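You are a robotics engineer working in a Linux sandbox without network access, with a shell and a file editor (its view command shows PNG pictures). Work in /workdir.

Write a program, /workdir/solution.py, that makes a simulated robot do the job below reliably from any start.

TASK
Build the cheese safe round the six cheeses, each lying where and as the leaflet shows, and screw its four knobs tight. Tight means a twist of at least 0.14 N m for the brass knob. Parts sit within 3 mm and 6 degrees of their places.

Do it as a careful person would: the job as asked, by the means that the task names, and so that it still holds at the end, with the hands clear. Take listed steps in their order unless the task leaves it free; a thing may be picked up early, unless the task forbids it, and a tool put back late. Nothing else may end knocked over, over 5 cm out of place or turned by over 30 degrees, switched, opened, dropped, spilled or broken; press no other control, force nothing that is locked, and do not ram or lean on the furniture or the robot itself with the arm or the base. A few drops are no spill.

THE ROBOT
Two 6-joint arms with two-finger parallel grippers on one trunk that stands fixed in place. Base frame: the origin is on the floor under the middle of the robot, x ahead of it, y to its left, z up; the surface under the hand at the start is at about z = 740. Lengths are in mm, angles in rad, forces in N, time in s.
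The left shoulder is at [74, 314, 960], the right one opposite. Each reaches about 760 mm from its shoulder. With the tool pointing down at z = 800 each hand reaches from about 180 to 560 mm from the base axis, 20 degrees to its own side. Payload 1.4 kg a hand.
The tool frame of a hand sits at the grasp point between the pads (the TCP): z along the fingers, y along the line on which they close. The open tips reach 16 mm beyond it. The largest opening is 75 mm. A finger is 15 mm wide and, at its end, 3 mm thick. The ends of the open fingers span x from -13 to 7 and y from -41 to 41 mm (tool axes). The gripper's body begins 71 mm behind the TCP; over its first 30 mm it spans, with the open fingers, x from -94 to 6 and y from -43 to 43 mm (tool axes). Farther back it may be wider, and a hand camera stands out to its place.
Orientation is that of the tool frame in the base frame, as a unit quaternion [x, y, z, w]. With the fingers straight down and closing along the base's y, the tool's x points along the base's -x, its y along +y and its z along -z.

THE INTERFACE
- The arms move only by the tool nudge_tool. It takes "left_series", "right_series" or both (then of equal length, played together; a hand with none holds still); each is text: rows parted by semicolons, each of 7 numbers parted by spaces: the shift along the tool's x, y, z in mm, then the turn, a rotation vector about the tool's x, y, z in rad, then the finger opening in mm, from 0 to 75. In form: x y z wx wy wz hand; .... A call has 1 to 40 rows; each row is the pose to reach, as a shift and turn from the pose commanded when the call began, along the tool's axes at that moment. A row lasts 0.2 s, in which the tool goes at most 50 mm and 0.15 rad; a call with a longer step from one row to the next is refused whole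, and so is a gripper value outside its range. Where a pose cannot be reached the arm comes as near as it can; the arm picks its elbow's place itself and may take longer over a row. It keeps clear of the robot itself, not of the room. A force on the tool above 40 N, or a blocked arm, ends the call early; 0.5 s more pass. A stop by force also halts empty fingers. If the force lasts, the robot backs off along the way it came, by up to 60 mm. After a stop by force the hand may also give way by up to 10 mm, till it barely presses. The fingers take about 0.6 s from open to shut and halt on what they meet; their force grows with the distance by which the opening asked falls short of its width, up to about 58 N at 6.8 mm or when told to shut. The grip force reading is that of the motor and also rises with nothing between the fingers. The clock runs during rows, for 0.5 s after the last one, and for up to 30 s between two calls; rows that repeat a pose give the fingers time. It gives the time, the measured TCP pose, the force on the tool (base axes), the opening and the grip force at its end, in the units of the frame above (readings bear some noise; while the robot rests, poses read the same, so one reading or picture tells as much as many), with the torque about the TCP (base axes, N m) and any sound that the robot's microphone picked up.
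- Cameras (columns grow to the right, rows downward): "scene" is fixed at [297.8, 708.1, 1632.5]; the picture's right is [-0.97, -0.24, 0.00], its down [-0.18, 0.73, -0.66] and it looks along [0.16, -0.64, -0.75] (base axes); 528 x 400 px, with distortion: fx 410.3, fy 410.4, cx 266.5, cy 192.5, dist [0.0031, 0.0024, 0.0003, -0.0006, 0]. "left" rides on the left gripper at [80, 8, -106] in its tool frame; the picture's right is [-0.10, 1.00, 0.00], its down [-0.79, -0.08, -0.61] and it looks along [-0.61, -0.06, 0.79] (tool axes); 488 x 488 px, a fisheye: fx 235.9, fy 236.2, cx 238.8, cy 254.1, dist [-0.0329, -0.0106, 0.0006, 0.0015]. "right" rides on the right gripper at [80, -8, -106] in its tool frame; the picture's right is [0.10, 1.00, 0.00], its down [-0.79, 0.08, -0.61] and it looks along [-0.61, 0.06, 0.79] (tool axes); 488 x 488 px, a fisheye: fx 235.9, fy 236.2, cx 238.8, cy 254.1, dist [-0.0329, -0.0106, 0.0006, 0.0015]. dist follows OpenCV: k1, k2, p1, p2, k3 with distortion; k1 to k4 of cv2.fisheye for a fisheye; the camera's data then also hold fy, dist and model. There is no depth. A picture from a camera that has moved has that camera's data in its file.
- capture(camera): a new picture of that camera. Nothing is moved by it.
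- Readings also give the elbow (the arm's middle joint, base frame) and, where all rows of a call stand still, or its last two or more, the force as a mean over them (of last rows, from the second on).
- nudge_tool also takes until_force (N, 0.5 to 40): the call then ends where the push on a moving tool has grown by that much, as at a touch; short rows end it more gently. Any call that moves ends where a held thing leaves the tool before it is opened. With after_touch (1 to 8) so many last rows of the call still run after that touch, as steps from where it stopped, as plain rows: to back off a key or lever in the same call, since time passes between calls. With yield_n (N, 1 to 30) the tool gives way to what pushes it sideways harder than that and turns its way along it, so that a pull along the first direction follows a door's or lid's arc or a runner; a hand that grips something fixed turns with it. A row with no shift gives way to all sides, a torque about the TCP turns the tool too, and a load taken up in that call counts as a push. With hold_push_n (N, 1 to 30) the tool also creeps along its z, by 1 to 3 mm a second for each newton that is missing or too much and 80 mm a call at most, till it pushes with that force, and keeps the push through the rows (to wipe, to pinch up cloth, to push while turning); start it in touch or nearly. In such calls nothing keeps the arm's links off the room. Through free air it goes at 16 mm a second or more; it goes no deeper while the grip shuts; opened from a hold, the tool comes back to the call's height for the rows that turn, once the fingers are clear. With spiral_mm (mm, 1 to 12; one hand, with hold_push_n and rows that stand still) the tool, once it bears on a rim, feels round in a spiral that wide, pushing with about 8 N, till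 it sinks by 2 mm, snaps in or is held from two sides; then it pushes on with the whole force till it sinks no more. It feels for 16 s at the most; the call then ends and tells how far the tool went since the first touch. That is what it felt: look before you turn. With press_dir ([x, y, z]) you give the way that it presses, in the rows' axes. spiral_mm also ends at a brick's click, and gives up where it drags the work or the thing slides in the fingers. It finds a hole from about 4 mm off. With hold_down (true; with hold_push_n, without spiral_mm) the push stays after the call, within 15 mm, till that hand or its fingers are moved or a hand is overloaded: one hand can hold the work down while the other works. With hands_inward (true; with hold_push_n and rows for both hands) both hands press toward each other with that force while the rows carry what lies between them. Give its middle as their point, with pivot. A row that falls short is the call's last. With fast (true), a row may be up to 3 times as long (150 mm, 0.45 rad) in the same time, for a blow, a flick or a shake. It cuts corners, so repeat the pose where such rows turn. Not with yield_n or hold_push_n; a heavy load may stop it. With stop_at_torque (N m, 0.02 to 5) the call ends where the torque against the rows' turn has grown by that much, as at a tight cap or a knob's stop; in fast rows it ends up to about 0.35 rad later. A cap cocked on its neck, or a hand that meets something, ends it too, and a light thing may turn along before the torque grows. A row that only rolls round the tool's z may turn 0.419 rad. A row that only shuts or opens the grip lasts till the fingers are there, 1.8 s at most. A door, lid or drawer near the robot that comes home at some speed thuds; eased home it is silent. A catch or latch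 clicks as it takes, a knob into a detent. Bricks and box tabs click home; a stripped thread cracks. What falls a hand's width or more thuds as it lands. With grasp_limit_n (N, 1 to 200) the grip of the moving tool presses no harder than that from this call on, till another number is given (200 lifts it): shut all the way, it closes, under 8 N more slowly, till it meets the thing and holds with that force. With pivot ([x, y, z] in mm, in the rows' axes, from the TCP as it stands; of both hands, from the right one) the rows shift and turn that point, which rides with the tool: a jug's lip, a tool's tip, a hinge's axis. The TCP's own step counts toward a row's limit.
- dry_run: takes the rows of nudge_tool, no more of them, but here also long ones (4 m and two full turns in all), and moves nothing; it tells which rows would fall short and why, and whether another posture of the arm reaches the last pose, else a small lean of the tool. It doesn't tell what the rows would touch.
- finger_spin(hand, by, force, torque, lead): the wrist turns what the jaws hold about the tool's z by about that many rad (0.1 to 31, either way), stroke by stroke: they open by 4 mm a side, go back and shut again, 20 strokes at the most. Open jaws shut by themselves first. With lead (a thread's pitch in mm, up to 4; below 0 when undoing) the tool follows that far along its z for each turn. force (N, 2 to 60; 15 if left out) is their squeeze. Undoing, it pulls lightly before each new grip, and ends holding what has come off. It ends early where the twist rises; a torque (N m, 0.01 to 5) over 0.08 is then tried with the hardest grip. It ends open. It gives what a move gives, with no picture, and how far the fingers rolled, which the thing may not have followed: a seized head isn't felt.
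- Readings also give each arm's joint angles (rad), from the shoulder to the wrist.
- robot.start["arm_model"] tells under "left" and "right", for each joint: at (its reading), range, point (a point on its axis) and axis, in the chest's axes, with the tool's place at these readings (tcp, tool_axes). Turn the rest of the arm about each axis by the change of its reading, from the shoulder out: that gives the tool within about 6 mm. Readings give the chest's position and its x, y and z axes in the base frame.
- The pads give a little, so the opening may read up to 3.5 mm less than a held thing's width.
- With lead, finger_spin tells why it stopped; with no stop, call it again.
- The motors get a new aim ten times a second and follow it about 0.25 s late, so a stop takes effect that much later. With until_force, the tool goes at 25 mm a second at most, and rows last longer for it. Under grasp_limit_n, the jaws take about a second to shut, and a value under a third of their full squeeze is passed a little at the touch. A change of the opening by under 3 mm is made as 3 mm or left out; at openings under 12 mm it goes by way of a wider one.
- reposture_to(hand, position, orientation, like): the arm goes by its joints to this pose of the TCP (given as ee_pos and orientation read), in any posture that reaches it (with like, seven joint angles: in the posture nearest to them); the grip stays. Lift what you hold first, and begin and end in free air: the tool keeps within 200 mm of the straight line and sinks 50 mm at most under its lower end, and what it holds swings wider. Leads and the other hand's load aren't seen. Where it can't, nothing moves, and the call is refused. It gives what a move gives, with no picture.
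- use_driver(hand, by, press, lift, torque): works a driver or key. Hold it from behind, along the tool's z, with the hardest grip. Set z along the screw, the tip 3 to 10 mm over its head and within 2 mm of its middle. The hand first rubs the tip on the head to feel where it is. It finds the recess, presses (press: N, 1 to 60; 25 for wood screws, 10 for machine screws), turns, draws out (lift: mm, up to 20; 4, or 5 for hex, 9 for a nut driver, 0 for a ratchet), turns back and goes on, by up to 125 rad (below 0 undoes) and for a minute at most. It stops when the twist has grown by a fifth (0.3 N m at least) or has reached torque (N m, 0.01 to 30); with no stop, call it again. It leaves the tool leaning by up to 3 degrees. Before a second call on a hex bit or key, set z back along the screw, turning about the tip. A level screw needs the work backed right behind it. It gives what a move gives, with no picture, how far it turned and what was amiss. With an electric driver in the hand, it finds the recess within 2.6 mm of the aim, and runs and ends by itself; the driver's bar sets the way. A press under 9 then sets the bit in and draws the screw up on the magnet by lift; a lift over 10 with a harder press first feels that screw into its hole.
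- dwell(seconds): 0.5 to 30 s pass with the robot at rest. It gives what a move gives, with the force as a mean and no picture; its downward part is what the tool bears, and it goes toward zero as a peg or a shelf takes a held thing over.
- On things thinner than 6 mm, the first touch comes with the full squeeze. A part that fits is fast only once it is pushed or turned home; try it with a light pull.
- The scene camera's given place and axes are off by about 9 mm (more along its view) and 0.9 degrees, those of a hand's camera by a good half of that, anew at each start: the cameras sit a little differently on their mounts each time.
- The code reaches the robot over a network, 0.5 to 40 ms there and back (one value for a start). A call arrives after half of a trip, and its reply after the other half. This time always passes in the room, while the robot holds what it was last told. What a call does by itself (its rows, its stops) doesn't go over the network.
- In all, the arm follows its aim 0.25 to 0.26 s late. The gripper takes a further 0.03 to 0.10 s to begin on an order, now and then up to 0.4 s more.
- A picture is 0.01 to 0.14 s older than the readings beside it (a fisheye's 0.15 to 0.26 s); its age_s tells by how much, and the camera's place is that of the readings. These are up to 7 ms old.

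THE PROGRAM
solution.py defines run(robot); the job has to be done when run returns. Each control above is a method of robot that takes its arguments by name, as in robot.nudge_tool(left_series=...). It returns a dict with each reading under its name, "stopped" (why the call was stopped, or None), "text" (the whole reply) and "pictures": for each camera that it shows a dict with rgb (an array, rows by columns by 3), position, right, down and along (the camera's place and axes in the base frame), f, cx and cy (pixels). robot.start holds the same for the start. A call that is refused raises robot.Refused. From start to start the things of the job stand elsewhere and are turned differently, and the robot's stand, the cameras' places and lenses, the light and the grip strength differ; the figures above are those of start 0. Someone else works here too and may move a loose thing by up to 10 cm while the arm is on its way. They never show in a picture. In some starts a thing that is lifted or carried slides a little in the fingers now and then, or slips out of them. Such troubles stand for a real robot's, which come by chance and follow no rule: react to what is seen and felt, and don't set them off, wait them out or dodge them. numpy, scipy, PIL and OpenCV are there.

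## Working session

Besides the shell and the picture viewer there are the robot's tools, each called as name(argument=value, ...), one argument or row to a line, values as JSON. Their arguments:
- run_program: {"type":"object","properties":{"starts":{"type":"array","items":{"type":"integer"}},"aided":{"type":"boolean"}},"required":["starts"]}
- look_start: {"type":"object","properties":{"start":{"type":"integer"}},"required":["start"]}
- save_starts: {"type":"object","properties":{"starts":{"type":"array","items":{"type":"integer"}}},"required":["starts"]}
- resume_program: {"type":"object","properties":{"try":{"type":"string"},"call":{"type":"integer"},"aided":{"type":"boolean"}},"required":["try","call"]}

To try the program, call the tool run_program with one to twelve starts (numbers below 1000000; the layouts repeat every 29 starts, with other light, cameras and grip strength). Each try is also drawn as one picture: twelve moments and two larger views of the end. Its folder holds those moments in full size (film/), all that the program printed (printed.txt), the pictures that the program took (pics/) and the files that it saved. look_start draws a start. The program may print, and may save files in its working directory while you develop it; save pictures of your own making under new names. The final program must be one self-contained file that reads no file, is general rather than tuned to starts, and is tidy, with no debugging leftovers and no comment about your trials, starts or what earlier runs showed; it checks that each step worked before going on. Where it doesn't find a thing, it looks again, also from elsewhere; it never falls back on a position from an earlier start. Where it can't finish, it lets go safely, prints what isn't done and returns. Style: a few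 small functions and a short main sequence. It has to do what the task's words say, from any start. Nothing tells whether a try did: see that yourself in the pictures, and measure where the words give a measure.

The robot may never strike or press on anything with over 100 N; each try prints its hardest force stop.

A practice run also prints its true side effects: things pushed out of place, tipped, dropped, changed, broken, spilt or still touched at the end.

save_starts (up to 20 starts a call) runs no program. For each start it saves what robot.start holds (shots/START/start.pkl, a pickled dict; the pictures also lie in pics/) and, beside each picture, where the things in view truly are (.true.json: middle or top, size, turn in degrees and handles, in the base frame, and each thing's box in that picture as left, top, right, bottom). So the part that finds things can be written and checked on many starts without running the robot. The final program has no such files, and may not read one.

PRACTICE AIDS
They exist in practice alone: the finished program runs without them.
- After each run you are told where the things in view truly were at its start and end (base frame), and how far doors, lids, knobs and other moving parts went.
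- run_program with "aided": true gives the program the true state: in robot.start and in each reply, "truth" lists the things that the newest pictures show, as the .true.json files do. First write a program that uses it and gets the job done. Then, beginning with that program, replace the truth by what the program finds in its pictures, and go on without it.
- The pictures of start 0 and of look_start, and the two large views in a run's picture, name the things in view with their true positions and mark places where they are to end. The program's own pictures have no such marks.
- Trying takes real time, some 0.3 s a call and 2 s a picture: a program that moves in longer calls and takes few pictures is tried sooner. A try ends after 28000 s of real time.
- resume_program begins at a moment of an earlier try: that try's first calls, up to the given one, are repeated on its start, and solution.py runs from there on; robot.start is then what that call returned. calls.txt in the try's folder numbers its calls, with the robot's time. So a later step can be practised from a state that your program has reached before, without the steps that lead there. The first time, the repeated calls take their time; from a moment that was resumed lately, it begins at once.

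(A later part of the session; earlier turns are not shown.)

```bash
cd /workdir && cat src/f_plan.py
```

```text
# ---------------------------------------------------------------- grasps

Grasps = namedtuple("Grasps", "pick held width cost")  # tool poses in the thing's frame, as taken and once lifted


def pinch(point, yaw, tilt, lean=0.0):
    """The tool pose that puts the pads' ends round a point."""
    return pose(point, tool_frame(yaw * DEG, tilt * DEG, lean * DEG)) @ pose(-10 * EZ)


def side_grasps(height, sides, tilts=range(-20, 61, 10), skews=(0,)):
    """Grasps across upright sides, each given as (yaw, width, x, y). A skewed grasp turns the thing as it shuts."""
    for (yaw, width, x, y), half_turn, tilt, skew in itertools.product(sides, (0, 180), (*tilts, 55), skews):
        point = (x, y, max(height, 4.2 + 6 * np.cos(tilt * DEG) + 6.5 * abs(np.sin(tilt * DEG)), 20 * (tilt == 55)))
        yield (pinch(point, yaw + half_turn + skew, tilt), pinch(point, yaw + half_turn, tilt),
               width * (1 + abs(skew) / 75), ((tilt - 15) / 30) ** 2 + abs(skew) / 4 + 10 * (tilt == 55))


def round_grasps(height, width):
    return side_grasps(height, [(yaw, width, 0, 0) for yaw in range(0, 180, 15)])


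def log_grasps():
    for yaw, tilt, lean, y in itertools.product((90, 270), range(-20, 51, 10), range(-24, 25, 12), (0, -11, 11)):
        tool = pose((0, y, 13.2), rot(lean * DEG * EY)) @ pinch((0, 0, 1.8 + abs(lean) / 5), yaw, tilt)
        yield tool, tool, 32, ((tilt - 15) / 30) ** 2 + (lean / 10) ** 2 + abs(y) / 20


def panel_grasps(depth=18):
    """Pinches on the top bar. One that leans lets the panel swing into line with the pads as it leaves its slot."""
    for yaw, tilt, lean in itertools.product((0, 180), range(-20, 51, 10), np.array([0, 5, -5, 15, -15, 20, -20, 25, -25]) * DEG):
        held, width = pinch((0, 0, PANEL_HEIGHT + 6 - depth), yaw, tilt), 8 / np.cos(lean) + depth * abs(np.tan(lean))
        edge = np.array([0, 4 * np.sign(lean), PANEL_HEIGHT])
        swing = pose(edge, rot(lean * EX)) @ pose(-edge - np.sign(lean) * (width - 8) / 2 * EY)
        yield swing @ held, held, width, ((tilt - 15) / 30) ** 2 + (lean / 0.25) ** 2


def base_grasps(depth=8):
    """Pinches on the base's walls, with the corner of one fingertip wedged in a socket."""
    for (x, y), yaw, tilt in itertools.product(CORNERS, range(0, 360, 90), range(15, 51, 5)):
        out = np.sign((x, y)) * 14.25 * ((1, 0) if yaw % 180 else (0, 1))
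        corner = flat(x + out[0], y + out[1], BASE_TOP - depth, yaw * DEG) @ pose(depth * (np.tan(min(tilt, 45) * DEG) - 1) * EX)
        tool = corner @ pose(R=tool_frame(0, tilt * DEG)) @ pose((-6, 0, -16))
        yield tool, tool, 11.5, ((tilt - 35) / 12) ** 2


def rack_grasps():
    """Pinches on the wall of the panel rack, with one finger in an outer slot."""
    for x, y, yaw, tilt, lean in itertools.product((-40, 0, 40), (-69, 69), (0, 180), (10, 25, 40), range(-20, 21, 5)):
        tool = pose((x, y, RACK_TOP - 5), rot(lean * DEG * EX)) @ pinch((0, 0, 0), yaw, tilt) @ pose(-6 * EZ)
        yield tool, tool, 14, (lean / 12) ** 2 + abs(x) / 80


GRASPS = {kind: Grasps(*map(np.array, zip(*grasps))) for kind, grasps in {
    "white": round_grasps(13, 46), "yellow": round_grasps(11, 46), "knob": round_grasps(11, 22),
    "roof": round_grasps(21, 23), "log": log_grasps(), "short": panel_grasps(), "long": panel_grasps(),
    "square": side_grasps(10, [(0, 46, 0, 0), (90, 46, 0, 0)], skews=(0, -20, 20)),
    "pyramid": side_grasps(9, [(0, 46, 0, 0), (90, 46, 0, 0)], skews=(0, -20, 20)),
    "heart": side_grasps(10, [(90, 50, 0, 8)], skews=(0, -20, 20)),
    "shelf": side_grasps(SHELF_TOP - 8, [(0, 49, 0, 0)]),
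    "post": side_grasps(POST_HEIGHT - 28, [(0, 26, 0, 0), (90, 26, 0, 0)]),
    "base": base_grasps(), "panel rack": rack_grasps()}.items()}


# ---------------------------------------------------------------- room to move

MARGINS = (1, 2, 4, 7, 12, 20)
FINGER_GAP = 5.0


class Terrain:
    """Height maps, a cell to the mm, of all that stands in the room; each is widened by one of the margins."""

    def __init__(self, fixed, things):
        top = fixed.copy()
        solids = [apply(t.pose(), s.rings.reshape(-1, 3)) for t in things for s in t.shape.solids if len(s.rings) > 1]
        for P in sorted(solids, key=lambda P: P[:, 2].max()):
            cv2.fillConvexPoly(top, cv2.convexHull(np.int32(P[:, 1::-1] - GRID[0, 0, ::-1] + 0.5)), P[:, 2].max())
        self.maps = [cv2.dilate(top, cv2.getStructuringElement(cv2.MORPH_ELLIPSE, (2 * m + 1,) * 2)) for m in MARGINS]

    def clearance(self, P, drop=0.0):
        """The widest margin that each cloud of points keeps, if they all sank by `drop`."""
        i, j = (np.clip(P[..., k] - GRID[0, 0, k] + 0.5, 0, self.maps[0].shape[k] - 1).astype(int) for k in (0, 1))
        return np.take((0, *MARGINS), sum((top[i, j] < P[..., 2] - drop).all(-1) for top in self.maps))


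def placed(cloud, poses):
    return cloud @ np.swapaxes(poses[..., :3, :3], -1, -2) + poses[..., None, :3, 3]


def hand_cloud(opening):
    """Points on the hand for one or many openings."""
    clouds = [SHAPES[kind].cloud for kind in ("finger+", "finger-", "palm")]
    side = np.repeat([0.5, -0.5, 0], [len(c) for c in clouds])
    return np.vstack(clouds) + np.multiply.outer(opening, side)[..., None] * EY


HAND_SAG = np.clip(0.06 * np.linalg.norm(hand_cloud(0) - 16 * EZ, axis=1), 0.5, 8)


def above(tools, by):
    """Poses drawn back from grasps: upward, and a little along the fingers."""
    return shifted(tools, by * unit(EZ - 0.8 * tools[..., :3, 2]))


def retreat(arm, T, by):
    """The pose drawn back from a grasp by this much, or as far as the arm reaches."""
    tools = np.array([above(T, part * by) for part in np.linspace(0.1, 1, 10)])
    return tools[max(np.minimum.accumulate(arm.reach(tools) > 0.03).sum() - 1, 0)]


def awkwardness(arm, tools, opening, rise, terrain=None):
    """A cost for each tool pose that grows near the arm's limits and near obstacles; infinite where it won't do."""
    margin = np.min([arm.reach(T) for T in (tools, shifted(tools, rise * EZ), above(tools, 35))], 0)
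    cost = np.where(margin > 0.05, 0.15 / np.maximum(margin, 0.05), np.inf)
    for T in arm.blocked:
        cost += 4 * (np.linalg.norm((tools - T)[..., :3, :] * (200, 200, 200, 1), axis=(-1, -2)) < 130)
    if terrain:
        fits = np.isfinite(cost)
        cloud = hand_cloud(np.broadcast_to(opening, cost.shape)[fits])
        room = np.min([terrain.clearance(placed(cloud, T), HAND_SAG) for T in (tools[fits], above(tools[fits], 20))], 0)
        cost[fits] += np.where(room > 0, 8 / np.maximum(room, 1), np.inf)
    return cost


def arm_balls(arm, q):
    """Centres of balls of 50 mm radius that cover an arm and its hand."""
    points, axes, T = arm.links_at(q)
    hand = [(-44, 0, -125), (-44, 0, -75), (-10, 0, -30), (25, 0, -125), (85, 0, -120)]
    return np.vstack([link_balls(points, axes)[0], apply(T, hand)])


def path_room(arm, path, terrain):
    """The least clearance along a path, as a share of what is wanted there; less is wanted near its ends."""
    tools, cloud = np.array([arm.links_at(q)[2] for q in path]), hand_cloud(max(arm.width, arm.opening))
    if arm.held:
        cloud = np.vstack([cloud, apply(arm.held.local(), arm.held.shape.cloud)])
    P = placed(cloud, tools)
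    wanted = 0.12 * np.minimum(*(np.linalg.norm(P - end, axis=2).max(1) for end in P[[0, -1]]))
    share = terrain.clearance(P, np.minimum(wanted, 15)[:, None]) / np.clip(wanted, 0.1, 12)
    for other in arm.belief.arms:
        if other is not arm:
            mine = np.concatenate([P[:, ::8], [arm_balls(arm, q) for q in path]], 1)
            apart = np.linalg.norm(mine[:, :, None] - arm_balls(other, other.q), axis=3).min(2) - 50
            apart[:, P[:, ::8].shape[1]:] -= 50
            share = np.minimum(share, apart.min(1) / np.clip(wanted, 0.1, 25))
    return share[wanted > 1.5].min(initial=1)


def route(arm, goal, terrain):
    """A smooth path in joint space to a pose; it rises over what is in the way."""
    ends, rng = np.array([ik(arm.side, arm.aim)[0], arm.joints_for(goal)]), np.random.default_rng(0)
    t, best = np.linspace(0, 1, 41)[:, None], (0, None)
    blend = np.array([1, 5, 10, 10, 5, 1]) * t ** np.arange(6) * (1 - t) ** np.arange(5, -1, -1)
    for n in range(80):
        vias = []
        for q in ends:
            T, rise = fk(arm.side, q), min(25 * n, 260) * rng.uniform(0.2, 1)
            inward = unit(((60, 300 * arm.side, 0) - T[:3, 3]) * (1, 1, 0)) * rng.uniform(-0.1, 0.7)
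            via = ik(arm.side, shifted(T, rise * (EZ + inward)))[0]
            vias += [np.clip(via, Q_LOW + (0, 0, 0.35, 0, 0, 0), Q_HIGH - 0.03)] * 2
        path = blend @ [ends[0], *vias, ends[1]]
        best = max(best, (path_room(arm, path, terrain), path), key=lambda option: option[0])
        if best[0] > 0.95 - n / 100:
            return best[1]
    raise Trouble("no free path for the %s arm" % arm.hand)
```

```bash
cd /workdir && cat src/g_job.py
```

```text
# ---------------------------------------------------------------- the work place

VIEWS = (((420, 60, 1070), -9, 30, 0), ((400, 170, 1020), -50, 25, 10), ((340, 60, 990), 14, 8, -8),
         ((330, 330, 1010), 6, 10, 0), ((440, 380, 1010), -6, 32, 0), ((390, 430, 1000), -75, 15, 20))
SPOTS = [(x, y, TABLE) for x in (270, 480, 680) for y in (-100, 150, -350, 400)]
CHEESES = ("pyramid", "white", "yellow", "heart", "log", "square")
SMALL = CHEESES + ("knob",)
PANELS = ("short", "long")


class Job:
    """The arms, the things, and the room round them."""

    def __init__(self, robot):
        self.belief = Belief()
        self.arms = self.left, self.right = [Arm(robot, self.belief, hand) for hand in SIDE]
        kinds = ("base", "roof", "shelf", "post rack", "panel rack", *CHEESES) + ("knob", "post") * 4 + PANELS * 2
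        self.things = self.belief.things = [Frame(self.belief, kind) for kind in kinds]
        self.base, self.roof, self.shelf, post_rack, self.rack = self.things[:5]
        for post, x in zip(self.all("post"), (-75, -25, 25, 75)):
            post.put(post_rack, flat(x, 0, POST_RACK_TOP), spread(0.5, 0.5, 0.5, 0.7, 0.7, 2))
        for panel, y in zip(self.all("short") + self.all("long"), (-57, -19, 19, 57)):
            panel.put(self.rack, flat(0, y, 6), spread(3, 0.5, 0.5, 1, 0.2, 0.3))
        self.table = self.fixed = self.site = None

    def all(self, *kinds):
        return [t for t in self.things if t.kind in kinds]

    def on_table(self):
        return [t for t in self.things if t.known and t.parent is None]

    def missing(self):
        return [t for t in self.things if not t.known]

    def map_room(self, table):
        """Notes where the table is, and keeps the hands off the leaflet, the wall and the robot's own body."""
        x, y = np.moveaxis(GRID, 2, 0)
        tall = (~table & (x > np.percentile(x[table], 35))) | (np.hypot(x - 65, np.abs(y) - 300) < 85)
        top = np.where(tall, 1100, np.where((x < 150) & (np.abs(y) < 450), 915, TABLE))
        self.table, self.fixed = table, np.int16(np.kron(top, np.ones((int(CELL),) * 2)))

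    def terrain(self, *without):
        standing = [t for t in self.belief.bodies() if t in self.things and t.parent not in self.arms]
        return Terrain(self.fixed, [t for t in standing if t not in without])

    def go(self, arm, T):
        arm.follow(route(arm, T, self.terrain()))

    def park(self, arm):
        if gap(arm.pose(), parking(arm))[0] > 30:
            self.go(arm, parking(arm))

    def make_way(self, arm):
        self.park(self.right if arm is self.left else self.left)

    def catch_up(self):
        """Sets the arms' models back to the present after work on older pictures."""
        for arm in self.arms:
            arm.read(arm.reply)


def parking(arm):
    return pose((300, 500 * arm.side, 1010), tool_frame(0.5 * arm.side, 0.2))


# ---------------------------------------------------------------- looking

def sweep(arm, T):
    """Goes to a pose high over the table."""
    arm.follow(np.linspace(ik(arm.side, arm.aim)[0], arm.joints_for(T), 20))


def overview(arm):
    for (x, y, z), yaw, tilt, lean in VIEWS:
        sweep(arm, pose((x, y * arm.side - 40, z), tool_frame(yaw * arm.side * DEG, tilt * DEG, lean * arm.side * DEG)))
        yield arm.look()
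    sweep(arm, parking(arm))


def survey(job):
    """Photographs the table with both hands, calibrates them on the base, and finds the things."""
    sweep(job.left, parking(job.left))
    right, left = list(overview(job.right)), list(overview(job.left))
    for own in (right, left):
        best_fit(own[0].recall(), own[0].arm.parts, 12, 0.8)
        find([job.base], own[:1], sigma=lying(30, 8))
        note(np.array([best_fit(picture.recall(), picture.arm.parts + [job.base], 8) for picture in own]))
    note(np.array([best_fit(picture.recall(), [job.base], 8) for picture in right]))
    for kinds, least in ((("roof", "shelf"), 0.5), (("post rack",), 0.5), (("panel rack",), 0.5), (SMALL, 0.62), (SMALL, 0.55)):
        missing = [t for t in job.missing() if t.kind in kinds]
        if missing:
            find(missing, right + left, least)
    job.map_room(Overhead(right + left).table_top(job.on_table()))
    job.catch_up()
    note("MISSING", [t.kind for t in job.missing()])


def view(job, spot, count, far=217):
    """Moves the handier arm to look at a spot from several sides, and gives that arm at each."""
    tools = np.array([pose(spot, tool_frame(yaw * DEG, tilt * DEG)) @ pose((-24, 0, -far))
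                      for yaw in range(0, 360, 20) for tilt in range(-15, 46, 15)])
    terrain, eyes = job.terrain(), tools[:, :3] @ (80, 0, -106, 1)
    slant = np.linalg.norm(unit(eyes - spot)[:, :2], axis=1)
    arm, cost = min(((arm, awkwardness(arm, tools, 75, 0, terrain) + 2 * slant) for arm in job.arms), key=lambda option: option[1].min())
    job.make_way(arm)
    for _ in range(count):
        if np.isfinite(cost.min()):
            job.go(arm, tools[cost.argmin()])
            cost += 2 * np.exp(-np.sum((eyes - eyes[cost.argmin()]) ** 2, 1) / 150 ** 2)
            yield arm


def search(job):
    """Looks for the missing things: where they were last, and then all over the table."""
    last = [(*t.pose()[:2, 3], TABLE) for t in job.missing() if t.pose()[2, 3] > 0]
    for spot in last + SPOTS:
        if job.missing():
            note("SEARCH", [t.kind for t in job.missing()], np.array(spot))
            pictures = []
            for arm in view(job, spot, 2):
                pictures.append(arm.look())
                fit(pictures[-1], arm.parts + job.on_table())
            if pictures:
                find(job.missing(), pictures, 0.5, table=job.table)
                job.catch_up()
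    if job.missing():
        raise Trouble("the %s is nowhere to be seen" % job.missing()[0].kind)


def observe(arm, thing, *others):
    """Fits the things to a new picture, allowing that the first has shifted; tells how well that one matched."""
    picture, belief, bodies = arm.look(), arm.belief, [thing, *others, *arm.parts]
    loose = thing.parent if "rack" in str(getattr(thing.parent, "kind", "")) else thing
    sigma, jolts = lying(6, 4), np.random.default_rng(0).normal(size=(7, 6)) * np.c_[[0, 1, 1, 1, 2, 2, 2]]
    if thing is arm.held:
        sigma, jolts = spread(4, 0.3, 4, 0.5, 5, 0.5), np.outer([0, 1.5, -1.5, 3, -3, 5, -5], [0, 0, 0, 0, 1, 0])
    mean, cov, results = belief.mean, belief.cov, []
    for jolt in (None, *jolts):
        if not results or max(result[0] for result in results) < (0.68 if len(results) < 4 else 0.52):
            belief.mean, belief.cov, start = mean, cov, 0 * mean
            if results:
                loose.loosen(sigma * np.maximum(1, np.abs(jolt)))
                start[loose.index] = jolt * sigma
            scores = fit(picture, bodies, 9 if results else 7, jolt=start)
            results.append((overall([scores.get(thing, (0, 0))]) - 0.08 * bool(results), belief.mean, belief.cov, len(results), scores))
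    match, belief.mean, belief.cov, width, scores = max(results, key=lambda result: result[0])
    snap(picture, bodies)
    note("  see", arm.hand, *["%s %.2f/%d" % (t.kind, *v) for t, v in scores.items()], "WIDE%d %.2f" % (width, results[0][0]) if width else "")
    return match


# ---------------------------------------------------------------- choosing how to move a thing

Move = namedtuple("Move", "cost arm grasp goal")
TURNS = {"knob": 12, "white": 12, "yellow": 12, "square": 4, "pyramid": 4, "heart": 1, "post": 1}
LIFT = {"post": 24, "short": 21, "long": 21}
DROP = {"post": 30, "short": 120, "long": 120, "shelf": 50, "roof": 32, "knob": 22}
FORCE = {"post": 40, "short": 25, "long": 25, "shelf": 30, "roof": 45, "knob": 42}
GENTLE = 3.5
PADS = pose(10 * EZ, rot(-35 * DEG * EY))  # what a held thing turns about; z is the camera's line of sight
DETOUR = 9.0  # what it costs to set a thing down on the way and take it anew


def alike(kind, T):
    """All poses in which a thing looks the same as in this one."""
    n = TURNS.get(kind, 2)
    return np.array([T @ flat(0, 0, 0, 2 * np.pi * k / n) for k in range(n)])


def taking(arm, kind, T, terrain=None):
    grasps = GRASPS[kind]
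    return grasps.cost + awkwardness(arm, T[..., None, :, :] @ grasps.pick, grasps.width + 2 * FINGER_GAP, LIFT.get(kind, 10), terrain)


def leaving(arm, kind, goals, g=slice(None), terrain=None, rise=None):
    return awkwardness(arm, goals @ GRASPS[kind].held[g], GRASPS[kind].width[g] + 6, rise or DROP.get(kind, 35), terrain)


def plan_move(job, thing, goals, penalty=0.0, rise=None):
    """The easiest arm, grasp and goal by which to move a thing in one go."""
    terrain, best = job.terrain(thing), Move(np.inf, None, None, None)
    for arm in job.arms:
        take = taking(arm, thing.kind, thing.pose(), terrain)
        usable = np.flatnonzero(np.isfinite(take))
        before = take[usable] + np.reshape(penalty, (-1, 1)) + np.zeros((len(goals), 1))
        bound = before + leaving(arm, thing.kind, goals[:, None], usable, rise=rise)
        for chunk in np.array_split(np.argsort(bound, None), bound.size // 100 + 1):
            k, u = np.unravel_index(chunk, bound.shape) if bound.size else ([], [])
            if not len(k) or bound[k[0], u[0]] + 0.4 > best.cost or np.isinf(bound[k[0], u[0]]):
                break
            cost = before[k, u] + leaving(arm, thing.kind, goals[k], usable[u], terrain, rise)
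            if cost.min() < best.cost:
                best = Move(cost.min(), arm, usable[u[cost.argmin()]], goals[k[cost.argmin()]])
    return best


def distances(mask):
    """How far each cell of the grid lies inside a mask."""
    return cv2.distanceTransform(np.uint8(mask), cv2.DIST_L2, 3) * CELL


def stopovers(job, thing, goals, keep_free=False):
    """Free places on the table for a thing, and what it would cost to go on from each to one of its goals."""
    kind, radius = thing.kind, np.linalg.norm(thing.shape.cloud[:, :2], axis=1).max()
    edge, room = distances(job.table) - radius, distances(~(covered([t for t in job.on_table() if t is not thing]) | keep_free)) - radius
    spots = np.argwhere(((edge > 20) & (room > (15 if kind in SMALL else 4)))[::7, ::7] & (GRID[::7, ::7, 0] < 640)) * 7
    spots = spots[np.argsort(np.linalg.norm(GRID[tuple(spots.T)] - (thing.pose()[:2, 3] + goals[0, :2, 3]) / 2, axis=1))]
    spots = spots[:480:1 + min(len(spots), 479) // 160]
    if not len(spots):
        raise Trouble("there is no room on the table for the " + kind)
    yaws = [0] if TURNS.get(kind) == 12 else np.arange(0, 2 * np.pi / TURNS.get(kind, 2) - 0.1, np.pi / 6)
    stops = np.array([flat(*GRID[i, j], TABLE + TENON * (kind == "post"), yaw) for i, j in spots for yaw in yaws])
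    terrain = job.terrain(thing)
    onward = np.min([(taking(arm, kind, stops) + np.min([leaving(arm, kind, goal, terrain=terrain) for goal in goals], 0)).min(1)
                     for arm in job.arms], 0)
    cost = np.minimum(onward, 50) + np.repeat(60 / np.clip(room[tuple(spots.T)], 20, 60), len(yaws))
    cost += np.linalg.norm(stops[:, :2, 3] - goals[0, :2, 3], axis=1) / 300
    stops = np.array([alike(kind, T) for T in stops])
    return stops.reshape(-1, 4, 4), np.repeat(cost, stops.shape[1])


# ---------------------------------------------------------------- taking and leaving

def hover(job, arm, thing, g):
    """Brings the open fingers over a thing, and takes a close look at it."""
    grasps, root = GRASPS[thing.kind], thing if thing.parent in (None, job.base) else thing.parent
    arm.opening = grasps.width[g] + 2 * FINGER_GAP
    back = max(35, thing.shape.high[2] - grasps.pick[g, 2, 3] + 32)
    for _ in range(3):
        before = thing.pose()
        job.go(arm, retreat(arm, before @ grasps.pick[g], back))
        root.loosen(lying(2, 2))
        if thing.kind in PANELS:
            thing.loosen(spread(1.5, 0.3, 0, 2, 0, 0))
        if observe(arm, thing, *[t for t in root.with_riders() if t is not thing]) < 0.36:
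            root.known, root.parent = False, None
            raise Trouble("the %s is not where it was" % thing.kind)
        note("  moved", brief(inv(before) @ thing.pose()))
        if gap(before, thing.pose())[0] < 9:
            break


def pick(job, move, thing):
    """Takes a thing up. A panel is held loosely till it has left its slot and swung into line."""
    if move.arm is None:
        raise Trouble("the %s is out of reach" % thing.kind)
    arm, g, grasps, force = move.arm, move.grasp, GRASPS[thing.kind], FORCE.get(thing.kind, GENTLE)
    note("PICK", thing.kind, move.cost, arm.hand, g, "tilt", np.arccos(-grasps.pick[g][2, 2]) / DEG, "w", grasps.width[g], brief(thing.pose())[:2], "->", brief(move.goal))
    job.make_way(arm)
    hover(job, arm, thing, g)
    before, racked = thing.pose(), thing.parent is job.rack
    arm.line(before @ grasps.pick[g])
    arm.settle(before @ grasps.pick[g])
    off = inv(arm.pose()) @ before @ grasps.pick[g]
    note("  at grasp", brief(off), "lag", arm.lag())
    arm.grip(1.5 if thing.kind in PANELS else force)
    note("  grip", arm.width, arm.reply[arm.hand + "_grip_force"])
    if not 0.6 * grasps.width[g] - 2 < arm.width < grasps.width[g] + 6:
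        raise Trouble("the fingers missed the " + thing.kind)
    slip = twist(np.array([off[0, 3], 0, off[2, 3], 0, rotvec(off[:3, :3])[1], 0]))
    sigma = spread(1.2, 0.5, 0.25, 1, 1.5, 1) if thing.kind in SMALL else spread(1.5, 0.5, 1.5, 1, 2, 1)
    arm.held = thing.put(arm, slip @ inv(grasps.held[g]), sigma, PADS)
    low, swing = arm.pose(), (thing.pose() - before)[:3, 3] * (1, 1, 0)
    arm.line(shifted(low, LIFT.get(thing.kind, 8) * EZ), 6)
    if racked and observe(arm, *job.rack.with_riders()) < 0.4:
        arm.line(low, 6)
        arm.held, arm.blocked = None, arm.blocked + [low]
        thing.put(job.rack, inv(job.rack.pose()) @ before, spread(3, 0.5, 0.5, 1, 0.2, 0.3))
        raise Trouble("the rack came up with the panel")
    arm.line(retreat(arm, shifted(low, LIFT.get(thing.kind, 8) * EZ - swing), 25), grasp_limit_n=force)
    observe(arm, thing)
    note("  in hand", job.belief.mean[thing.index] / spread(1, 1, 1, 1, 1, 1), "lag", arm.lag(), arm.width, arm.reply[arm.hand + "_grip_force"])
    return arm


def holding(arm, goal, height=0.0):
    """The tool pose that holds the thing in the hand at some height over its goal."""
    return shifted(goal, height * EZ) @ inv(arm.held.local())


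def check_hold(arm, *others):
    """Looks at the held thing, which may have slid in the fingers, and at what it is to be set on."""
    arm.held.loosen(spread(0.4, 0.1, 0.1 if arm.held.kind in SMALL else 0.4, 0.1, 0.4, 0.1))
    return observe(arm, arm.held, *others)


def release(arm, parent, local, sigma):
    """Lets go of a thing that has come to rest about at this pose, draws the hand back and looks at it."""
    thing, arm.held = arm.held, None
    thing.put(parent, local, sigma)
    arm.open(arm.width + 7)
    arm.line(retreat(arm, arm.pose(), max(35, thing.shape.high[2] - (arm.pose() - thing.pose())[2, 3] + 28)))
    if observe(arm, thing, *[t for t in (parent.with_riders() if parent else []) if t is not thing]) < 0.3:
        thing.put(None, thing.pose(), sigma).known = False
        raise Trouble("the %s is not where it was set" % thing.kind)
    note("  left at", brief(inv(local) @ thing.local()))


def lay(job, arm, parent, local):
    """Sets the held thing down on the table (no parent) or on the base."""
    thing, others = arm.held, parent.with_riders() if parent else []

    def goal():
        return parent.pose() @ local if parent else local
    job.go(arm, holding(arm, goal(), DROP.get(thing.kind, 35) + 12 if parent else 30))
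    check_hold(arm, *others)
    arm.line(holding(arm, goal(), 5), 8)
    if parent:
        arm.settle(holding(arm, goal(), 4))
        check_hold(arm, *others)
    arm.settle(holding(arm, goal(), 2.5), 0.5, 4)
    note("  over", brief(inv(goal()) @ thing.pose()))
    arm.nudge(-3.8 * EZ, step=2)
    T = inv(goal()) @ thing.pose()
    note("  down", brief(T), "lag", arm.lag())
    release(arm, parent, local @ flat(*T[:2, 3], 0, yaw_of(T)), lying(1.2, 2))


def set_aside(job, thing, goals, keep_free=False):
    """Moves a thing to a free spot on the table from which it can go on to one of its goals."""
    move = plan_move(job, thing, *stopovers(job, thing, goals, keep_free), rise=30)
    lay(job, pick(job, move, thing), None, move.goal)


def put_down(job, arm):
    """Frees a hand by setting what it holds on the table."""
    stops, cost = stopovers(job, arm.held, arm.held.pose()[None])
    near = np.argsort(cost + awkwardness(arm, stops @ inv(arm.held.local()), 0, 30))[:400]
    cost = cost[near] + awkwardness(arm, stops[near] @ inv(arm.held.local()), arm.width + 7, 30, job.terrain())
    if np.isinf(cost.min()):
        raise Trouble("there is no place to set down the " + arm.held.kind)
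    lay(job, arm, None, stops[near[cost.argmin()]])


def draw_back(job, arm):
    """Takes a hand up into free air, and notes whether it still holds its thing."""
    if arm.held:
        arm.grip(FORCE.get(arm.held.kind, GENTLE))
    if arm.held and arm.width < 4:
        arm.held.put(None, arm.held.pose(), lying(1, 1)).known, arm.held = False, None
    if not arm.held and arm.opening == 0:
        arm.open(arm.width + 8)
    terrain, cloud = job.terrain(), hand_cloud(arm.width)
    if arm.held:
        cloud = np.vstack([cloud, apply(arm.held.local(), arm.held.shape.cloud)])
    tools = np.array([shifted(arm.pose(), h * EZ) if arm.held else above(arm.pose(), h) for h in range(0, 141, 10)])
    clear = (terrain.clearance(placed(cloud, tools), 8) > 2) | (arm.reach(tools) < 0.03)
    if clear.argmax():
        arm.line(tools[clear.argmax()], 6)


def persist(job, step, *args):
    """Carries out a step; after a trouble, frees the hands, finds what is lost and tries anew."""
    for attempt in range(6):
        try:
            for arm in job.arms if attempt else ():
                draw_back(job, arm)
                if arm.held:
                    put_down(job, arm)
            search(job)
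            return step(job, *args)
        except (Trouble, job.left.robot.Refused) as trouble:
            print("Trouble:", trouble)
            note("TROUBLE", trouble)
    raise Hopeless("a step failed time and again")
```

```bash
cd /workdir && sed -n 1,260p src/h_main.py
```

```text
# ---------------------------------------------------------------- bringing the base and the panels within reach

PLACES = {  # in the base's frame, in the leaflet's order
    "pyramid": [flat(0, 0, BASE_TOP)], "white": [flat(-52, 0, BASE_TOP)], "yellow": [flat(52, 0, BASE_TOP)],
    "shelf": [flat(0, 0, BASE_TOP)], "heart": [flat(-52, 0, BASE_TOP + SHELF_TOP)],
    "log": [flat(0, 0, BASE_TOP + SHELF_TOP)], "square": [flat(52, 0, BASE_TOP + SHELF_TOP)],
    "post": [flat(*corner, BASE_TOP, k * np.pi / 2) for k, corner in enumerate(CORNERS)],
    "short": [flat(x, 0, BASE_TOP, np.pi / 2) for x in (-100, 100)], "long": [flat(0, y, BASE_TOP) for y in (-75, 75)],
    "roof": [flat(0, 0, BASE_TOP + POST_HEIGHT)],
    "knob": [flat(*corner, BASE_TOP + POST_HEIGHT + ROOF_THICK) for corner in CORNERS]}


def least_sum(cost):
    """For costs by thing and place, the least total and the thing that it gives to each place."""
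    orders = np.array(list(itertools.permutations(range(len(cost)))))
    totals = cost[orders, np.arange(len(cost))].sum(1)
    return totals.min(0), orders[totals.argmin(0)]


def building_cost(job, kind, sites):
    """For each site of the base, what it would cost to bring the things of a kind to their places."""
    cost = np.full((len(PLACES[kind]),) * 2 + (len(sites),), 60.0)
    for arm in job.arms:
        take = np.array([taking(arm, kind, thing.pose()) for thing in job.all(kind)])
        leave = np.array([np.min([leaving(arm, kind, (sites @ T)[:, None]) for T in alike(kind, place)[:4]], 0) for place in PLACES[kind]])
        cost = np.minimum(cost, (np.minimum(take, DETOUR + 2 * GRASPS[kind].cost)[:, None, None] + leave).min(-1))
    return least_sum(cost)[0]


def least_distance(distance, thing, poses):
    """The least value of a map along a thing's outline, for each pose."""
    outline = thing.shape.cloud[thing.shape.cloud[:, 2] < 1][::2]
    return distance[cells(placed(outline, poses))].min(-1)


def room_for(job, thing):
    """How far each cell of the grid lies from the large things round a thing that is to slide."""
    return distances(~covered([t for t in job.on_table() if t is not thing and t.kind not in SMALL]))


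def in_the_way(room, thing, goals):
    """Whether a thing would come too near to another as it slides to each goal."""
    ways = np.array([[between(thing.pose(), goal, t) for t in np.linspace(0.15, 1, 7)] for goal in goals])
    return least_distance(room, thing, ways).min(1) < np.clip(least_distance(room, thing, thing.pose()) - 3, 2, 9)


def choose_site(job):
    """Where on the table the safe is easiest to build; the base's present pose, unless another is clearly better."""
    base, start, room = job.base, job.base.pose(), room_for(job, job.base)
    sites = np.array([flat(x, y, TABLE, turn * DEG) for x in range(330, 560, 12) for y in range(-220, 130, 15)
                      for turn in np.arange(-45, 46, 15) + 15 * round(yaw_of(start) / DEG / 15)])
    sites = sites[(least_distance(distances(job.table), base, sites) > 5) & (least_distance(room, base, sites) > 15)]
    sites = np.array([start, *sites])
    cost = 100.0 * in_the_way(room, base, sites) + 60 / np.maximum(least_distance(room, base, sites), 1)
    cost[1:] += [4 + np.dot(gap(start, site), (0.01, 3)) for site in sites[1:]]
    cost += sum(building_cost(job, kind, sites) for kind in ("post", *PANELS))
    for place in PLACES["knob"]:
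        cost += np.min([600 / np.maximum(stroke_angles(arm, sites @ place).max(-1), 10) for arm in job.arms], 0)
    note("site", brief(start), cost[0], "->", brief(sites[cost.argmin()]), cost.min(), len(sites))
    return sites[cost.argmin()]


def pinch_wall(job, arm, thing, g):
    """Sinks one finger into a socket or slot, and pinches the wall beside it."""
    grasps = GRASPS[thing.kind]
    hover(job, arm, thing, g)
    arm.line(shifted(thing.pose() @ grasps.pick[g], 15 * EZ))
    observe(arm, *thing.with_riders())
    arm.settle(shifted(thing.pose() @ grasps.pick[g], 12 * EZ), 0.5, 4)
    arm.nudge(-14.5 * EZ, step=3)
    note("  in socket", *arm.miss(thing.pose() @ grasps.pick[g]), arm.lag())
    if arm.miss(thing.pose() @ grasps.pick[g])[0][2] < -4:
        raise Trouble("a finger missed its hole in the " + thing.kind)
    for force in (6, 60 if thing is job.base else 25):
        arm.grip(force)
    note("  grip", arm.width, arm.lag())
    if abs(arm.width - grasps.width[g]) > 4:
        raise Trouble("the fingers missed the wall of the " + thing.kind)


def slide(job, thing, walls, goal):
    """Slides a thing over the table; each hand pinches one of its walls and bears down a little."""
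    for arm, g in walls.items():
        pinch_wall(job, arm, thing, g)
    holds, start = {arm: inv(thing.pose()) @ arm.pose() for arm in walls}, thing.pose()
    way = [shifted(between(start, goal, t), -2.5 * EZ) for t in eased(int(max(gap(start, goal) / np.r_[9, 0.03])) + 3)]
    try:
        play({arm: [arm.aim_for(T @ hold) for T in way] for arm, hold in holds.items()})
        for _ in range(4):
            misses = {arm: arm.miss(goal @ hold)[0] * (1, 1, 0) for arm, hold in holds.items()}
            note("  pulled", *misses.values(), *[arm.lag() for arm in holds], *[arm.width for arm in holds])
            if np.abs([*misses.values()]).max() > 3:
                play({arm: [shifted(arm.aim, miss * t) for t in eased(4)] for arm, miss in misses.items()})
        play({arm: [between(arm.aim, fk(arm.side, arm.q), t) for t in eased(3)] for arm in holds})
    finally:
        poses = [arm.pose() @ inv(hold) for arm, hold in holds.items()]
        T = between(poses[0], poses[-1], 0.5)
        thing.put(None, flat(*T[:2, 3], TABLE, yaw_of(T)), lying(4, 2))
    for arm, g in walls.items():
        arm.open(GRASPS[thing.kind].width[g] + 6)
        arm.line(retreat(arm, shifted(arm.pose(), 10 * EZ), 40))
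        observe(arm, *thing.with_riders())
    note("  slid to", brief(thing.pose()), brief(goal))


def plan_pull(job, site):
    """A wall for each hand, and the pose up to which they can pull the base toward its site."""
    grasps, terrain = GRASPS["base"], job.terrain(job.base, *job.all(*SMALL))
    way = np.array([between(job.base.pose(), site, t) for t in np.linspace(0, 1, 6)])
    tools = way[:, None] @ grasps.pick
    left, right = (np.maximum.accumulate(awkwardness(arm, tools, 22, 12, terrain) + grasps.cost) for arm in job.arms)
    for k in range(len(way) - 1, 0, -1):
        cost = left[k][:, None] + right[k]
        for pair in zip(*np.unravel_index(np.argsort(cost, None)[:np.isfinite(cost).sum()], cost.shape)):
            balls = [np.array([arm_balls(arm, arm.joints_for(tools[n, g])) for n in (0, k)]) for arm, g in zip(job.arms, pair)]
            if np.linalg.norm(balls[0][:, None] - balls[1][:, :, None], axis=3).min() > 125:
                note("PULL", k, pair, cost[pair])
                return dict(zip(job.arms, pair)), way[k]
    return plan_tow(job, site, terrain)


def plan_tow(job, site, terrain):
    """A short pull by one hand, which can only draw the base toward the socket that it holds."""
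    grasps, start = GRASPS["base"], job.base.pose()
    goals = np.array([start @ pose(45 * unit(apply(tool, 12 * EZ) * (1, 1, 0))) for tool in grasps.pick])
    cost = np.array([sum(awkwardness(arm, T @ grasps.pick, 22, 12, terrain) for T in (start, goals)) for arm in job.arms])
    cost += grasps.cost + np.linalg.norm((goals - site)[:, :2, 3], axis=1) / 5
    cost[:, in_the_way(room_for(job, job.base), job.base, goals)] = np.inf
    k, g = np.unravel_index(cost.argmin(), cost.shape)
    if np.isinf(cost[k, g]):
        raise Trouble("the base is out of reach")
    note("PULL tow", k, g, cost[k, g])
    return {job.arms[k]: g}, goals[g]


def lanes(job, thing, walls, goals):
    """What a sliding thing and the hands on it sweep, with a margin; and the part of that which they draw near to."""
    way = np.array([between(A, B, t) for A, B in zip([thing.pose(), *goals], goals) for t in np.linspace(0, 1, 10)])
    swept = np.any([covered([thing], T) for T in way], 0)
    hands = placed(hand_cloud(22), way[:10, None] @ GRASPS[thing.kind].pick[list(walls.values())]).reshape(-1, 3)
    swept[cells(hands[hands[:, 2] < TABLE + 52])] = True
    near = distances(~swept)
    return near < 24, near < np.minimum(15, distances(~covered([thing])) - 3)


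def goals_of(job, kind):
    return np.concatenate([alike(kind, job.site @ place) for place in PLACES[kind]])


def make_room(job, thing):
    """Sets neighbours of a thing aside, if they leave the hands no way to it."""
    def far(other):
        return other.shape.distance(apply(inv(other.pose()), thing.pose()[None, :3, 3]))[0]
    near = sorted((t for t in job.all(*PLACES) if t is not thing and t.parent is not job.base), key=far)[:5]
    for blockers in itertools.chain(*(itertools.combinations(near, n) for n in range(4))):
        terrain = job.terrain(thing, *blockers)
        if any(np.isfinite(taking(arm, thing.kind, thing.pose(), terrain)).any() for arm in job.arms):
            for other in blockers:
                set_aside(job, other, goals_of(job, other.kind), np.linalg.norm(GRID - thing.pose()[:2, 3], axis=2) < 200)
            return


def clear_away(job, thing, lane, way):
    if thing.parent is None and (covered([thing]) & way).any():
        make_room(job, thing)
        set_aside(job, thing, goals_of(job, thing.kind), lane)


def clear_and_slide(job, thing, walls, *goals):
    """Clears the small things from the way through all the goals, and slides a thing to the first."""
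    for small in sorted(job.all(*SMALL), key=lambda t: t.pose()[0, 3]):
        persist(job, clear_away, small, *lanes(job, thing, walls, goals))
    checkpoint(job, "cleared")
    for arm in job.arms:
        job.park(arm)
    slide(job, thing, walls, goals[0])


def pull_base(job):
    """Pulls the base toward where the arms reach all round it; tells whether it was there already."""
    job.site = choose_site(job)
    if gap(job.site, job.base.pose())[0] == 0:
        return True
    clear_and_slide(job, job.base, *plan_pull(job, job.site), job.site)
    return False


def turn_rack(job, home):
    """Slides the panel rack a little from its first place, if that makes its last panels easier to take."""
    rack, arm, start = job.rack, job.left, job.rack.pose()
    poses = np.array([start] + [shifted(home @ flat(0, 0, 0, turn * DEG), rot(way * DEG * EZ) @ (far, 0, 0))
                                for far in (15, 32) for way in range(90, 271, 30) for turn in range(-21, 22, 7)])
    cost = sum(np.minimum(taking(arm, t.kind, poses @ t.local()).min(1), 30) for t in rack.with_riders() if t is not rack)
    cost[1:] += 3 + 100 * in_the_way(room_for(job, rack), rack, poses[1:])
    terrain = job.terrain(rack, *job.all(*SMALL))
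    holds = taking(arm, rack.kind, start, terrain) + np.array([taking(arm, rack.kind, T) for T in poses])
    cost[1:] += 0.1 * holds.min(1)[1:]
    note("RACK", cost[0], cost.min(), brief(inv(home) @ poses[cost.argmin()]))
    if cost.argmin():
        clear_and_slide(job, rack, {arm: holds[cost.argmin()].argmin()}, poses[cost.argmin()])


# ---------------------------------------------------------------- building

DEPTH = {"post": TENON, "short": POST_HEIGHT, "long": POST_HEIGHT, "roof": STUD, "knob": STUD - ROOF_THICK}
PLAY = {"post": spread(0.8, 0.8, 0.3, 0.6, 0.6, 2), "short": spread(1, 0.6, 0.3, 0.5, 0.2, 0.5),
        "long": spread(1, 0.6, 0.3, 0.5, 0.2, 0.4), "roof": lying(1, 0.5), "knob": spread(1, 1, 1, 1, 1, 0)}
THREAD = 6.0  # how high a knob sits on its stud before it is turned
PROBES = [(0, 0), (0, 0)] + [r * np.array([np.cos(a), np.sin(a)]) for r, n in ((1.3, 6), (2.6, 10))
                             for a in np.arange(n) * 2 * np.pi / n]


def guides_of(job, kind, local):
    """The posts along which a part slides to its place."""
    reach = {"post": 0, "knob": 20, "roof": 150}.get(kind, 110)
    return [p for p in job.all("post") if p.parent is job.base and np.linalg.norm((p.local() - local)[:2, 3]) < reach]


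def mouth(job, local, guides):
    """A place on the base, shifted and turned as the tops of the guiding posts lean."""
    if not guides:
        return job.base.pose() @ local
    tops = np.array([apply(post.local(), POST_HEIGHT * EZ)[:2] for post in guides])
    there, here = tops @ (1, 1j), (np.sign(tops) * CORNERS[2]) @ (1, 1j)
    turn = np.angle(np.sum((there - there.mean()) * np.conj(here - here.mean())))
    shift = there.mean() - here.mean() * np.exp(1j * turn)
    return job.base.pose() @ flat(shift.real, shift.imag, 0, turn) @ local


def waiting_place(job, arm, goal):
    """A place over a goal from which the camera sees it, and where the held part can't meet the shelf or a stud."""
    kind, tool = arm.held.kind, holding(arm, goal)
    asides = {"post": [8 * unit((goal - job.base.pose())[:3, 3] * (1, 1, 0))], "knob": [0 * EZ],
              "roof": [far * unit(tool[:3, 0] * (1, 1, 0)) for far in (80, 40, 0)]}.get(kind, [18 * goal[:3, 1], -18 * goal[:3, 1]])
    places = np.array([shifted(goal, aside + (DEPTH[kind] + 16) * EZ) for aside in asides])
    return places[np.minimum(arm.reach(places @ inv(arm.held.local())), 0.06 if kind == "roof" else 1).argmax()]


def enter(job, arm, local):
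    """Feels the held part into the mouth of its socket, grooves or holes, with a look at each try."""
    thing, depth, guides = arm.held, DEPTH[arm.held.kind], guides_of(job, arm.held.kind, local)
    goal, others = mouth(job, local, guides), job.base.with_riders()
    job.go(arm, holding(arm, waiting_place(job, arm, goal)))
    for post in guides:
        post.loosen(0.5 * PLAY["post"])
    check_hold(arm, *others)
    note("  over", brief(inv(mouth(job, local, guides)) @ thing.pose()))
    if thing is job.roof or thing.kind in PANELS:
        arm.line(holding(arm, mouth(job, local, guides), depth + 14))
    arm.line(holding(arm, mouth(job, local, guides), depth + 4), 8)
    check_hold(arm, *others)
    for x, y in PROBES:
        arm.settle(holding(arm, shifted(mouth(job, local, guides), (x, y, 0)), depth + 2.5), 0.5)
        note("  try", x, y, brief(inv(mouth(job, local, guides)) @ thing.pose()))
        arm.nudge(-8.5 * EZ, step=2)
        lag = arm.lag()
        check_hold(arm, *others)
        note("   ->", brief(inv(mouth(job, local, guides)) @ thing.pose()), lag)
```

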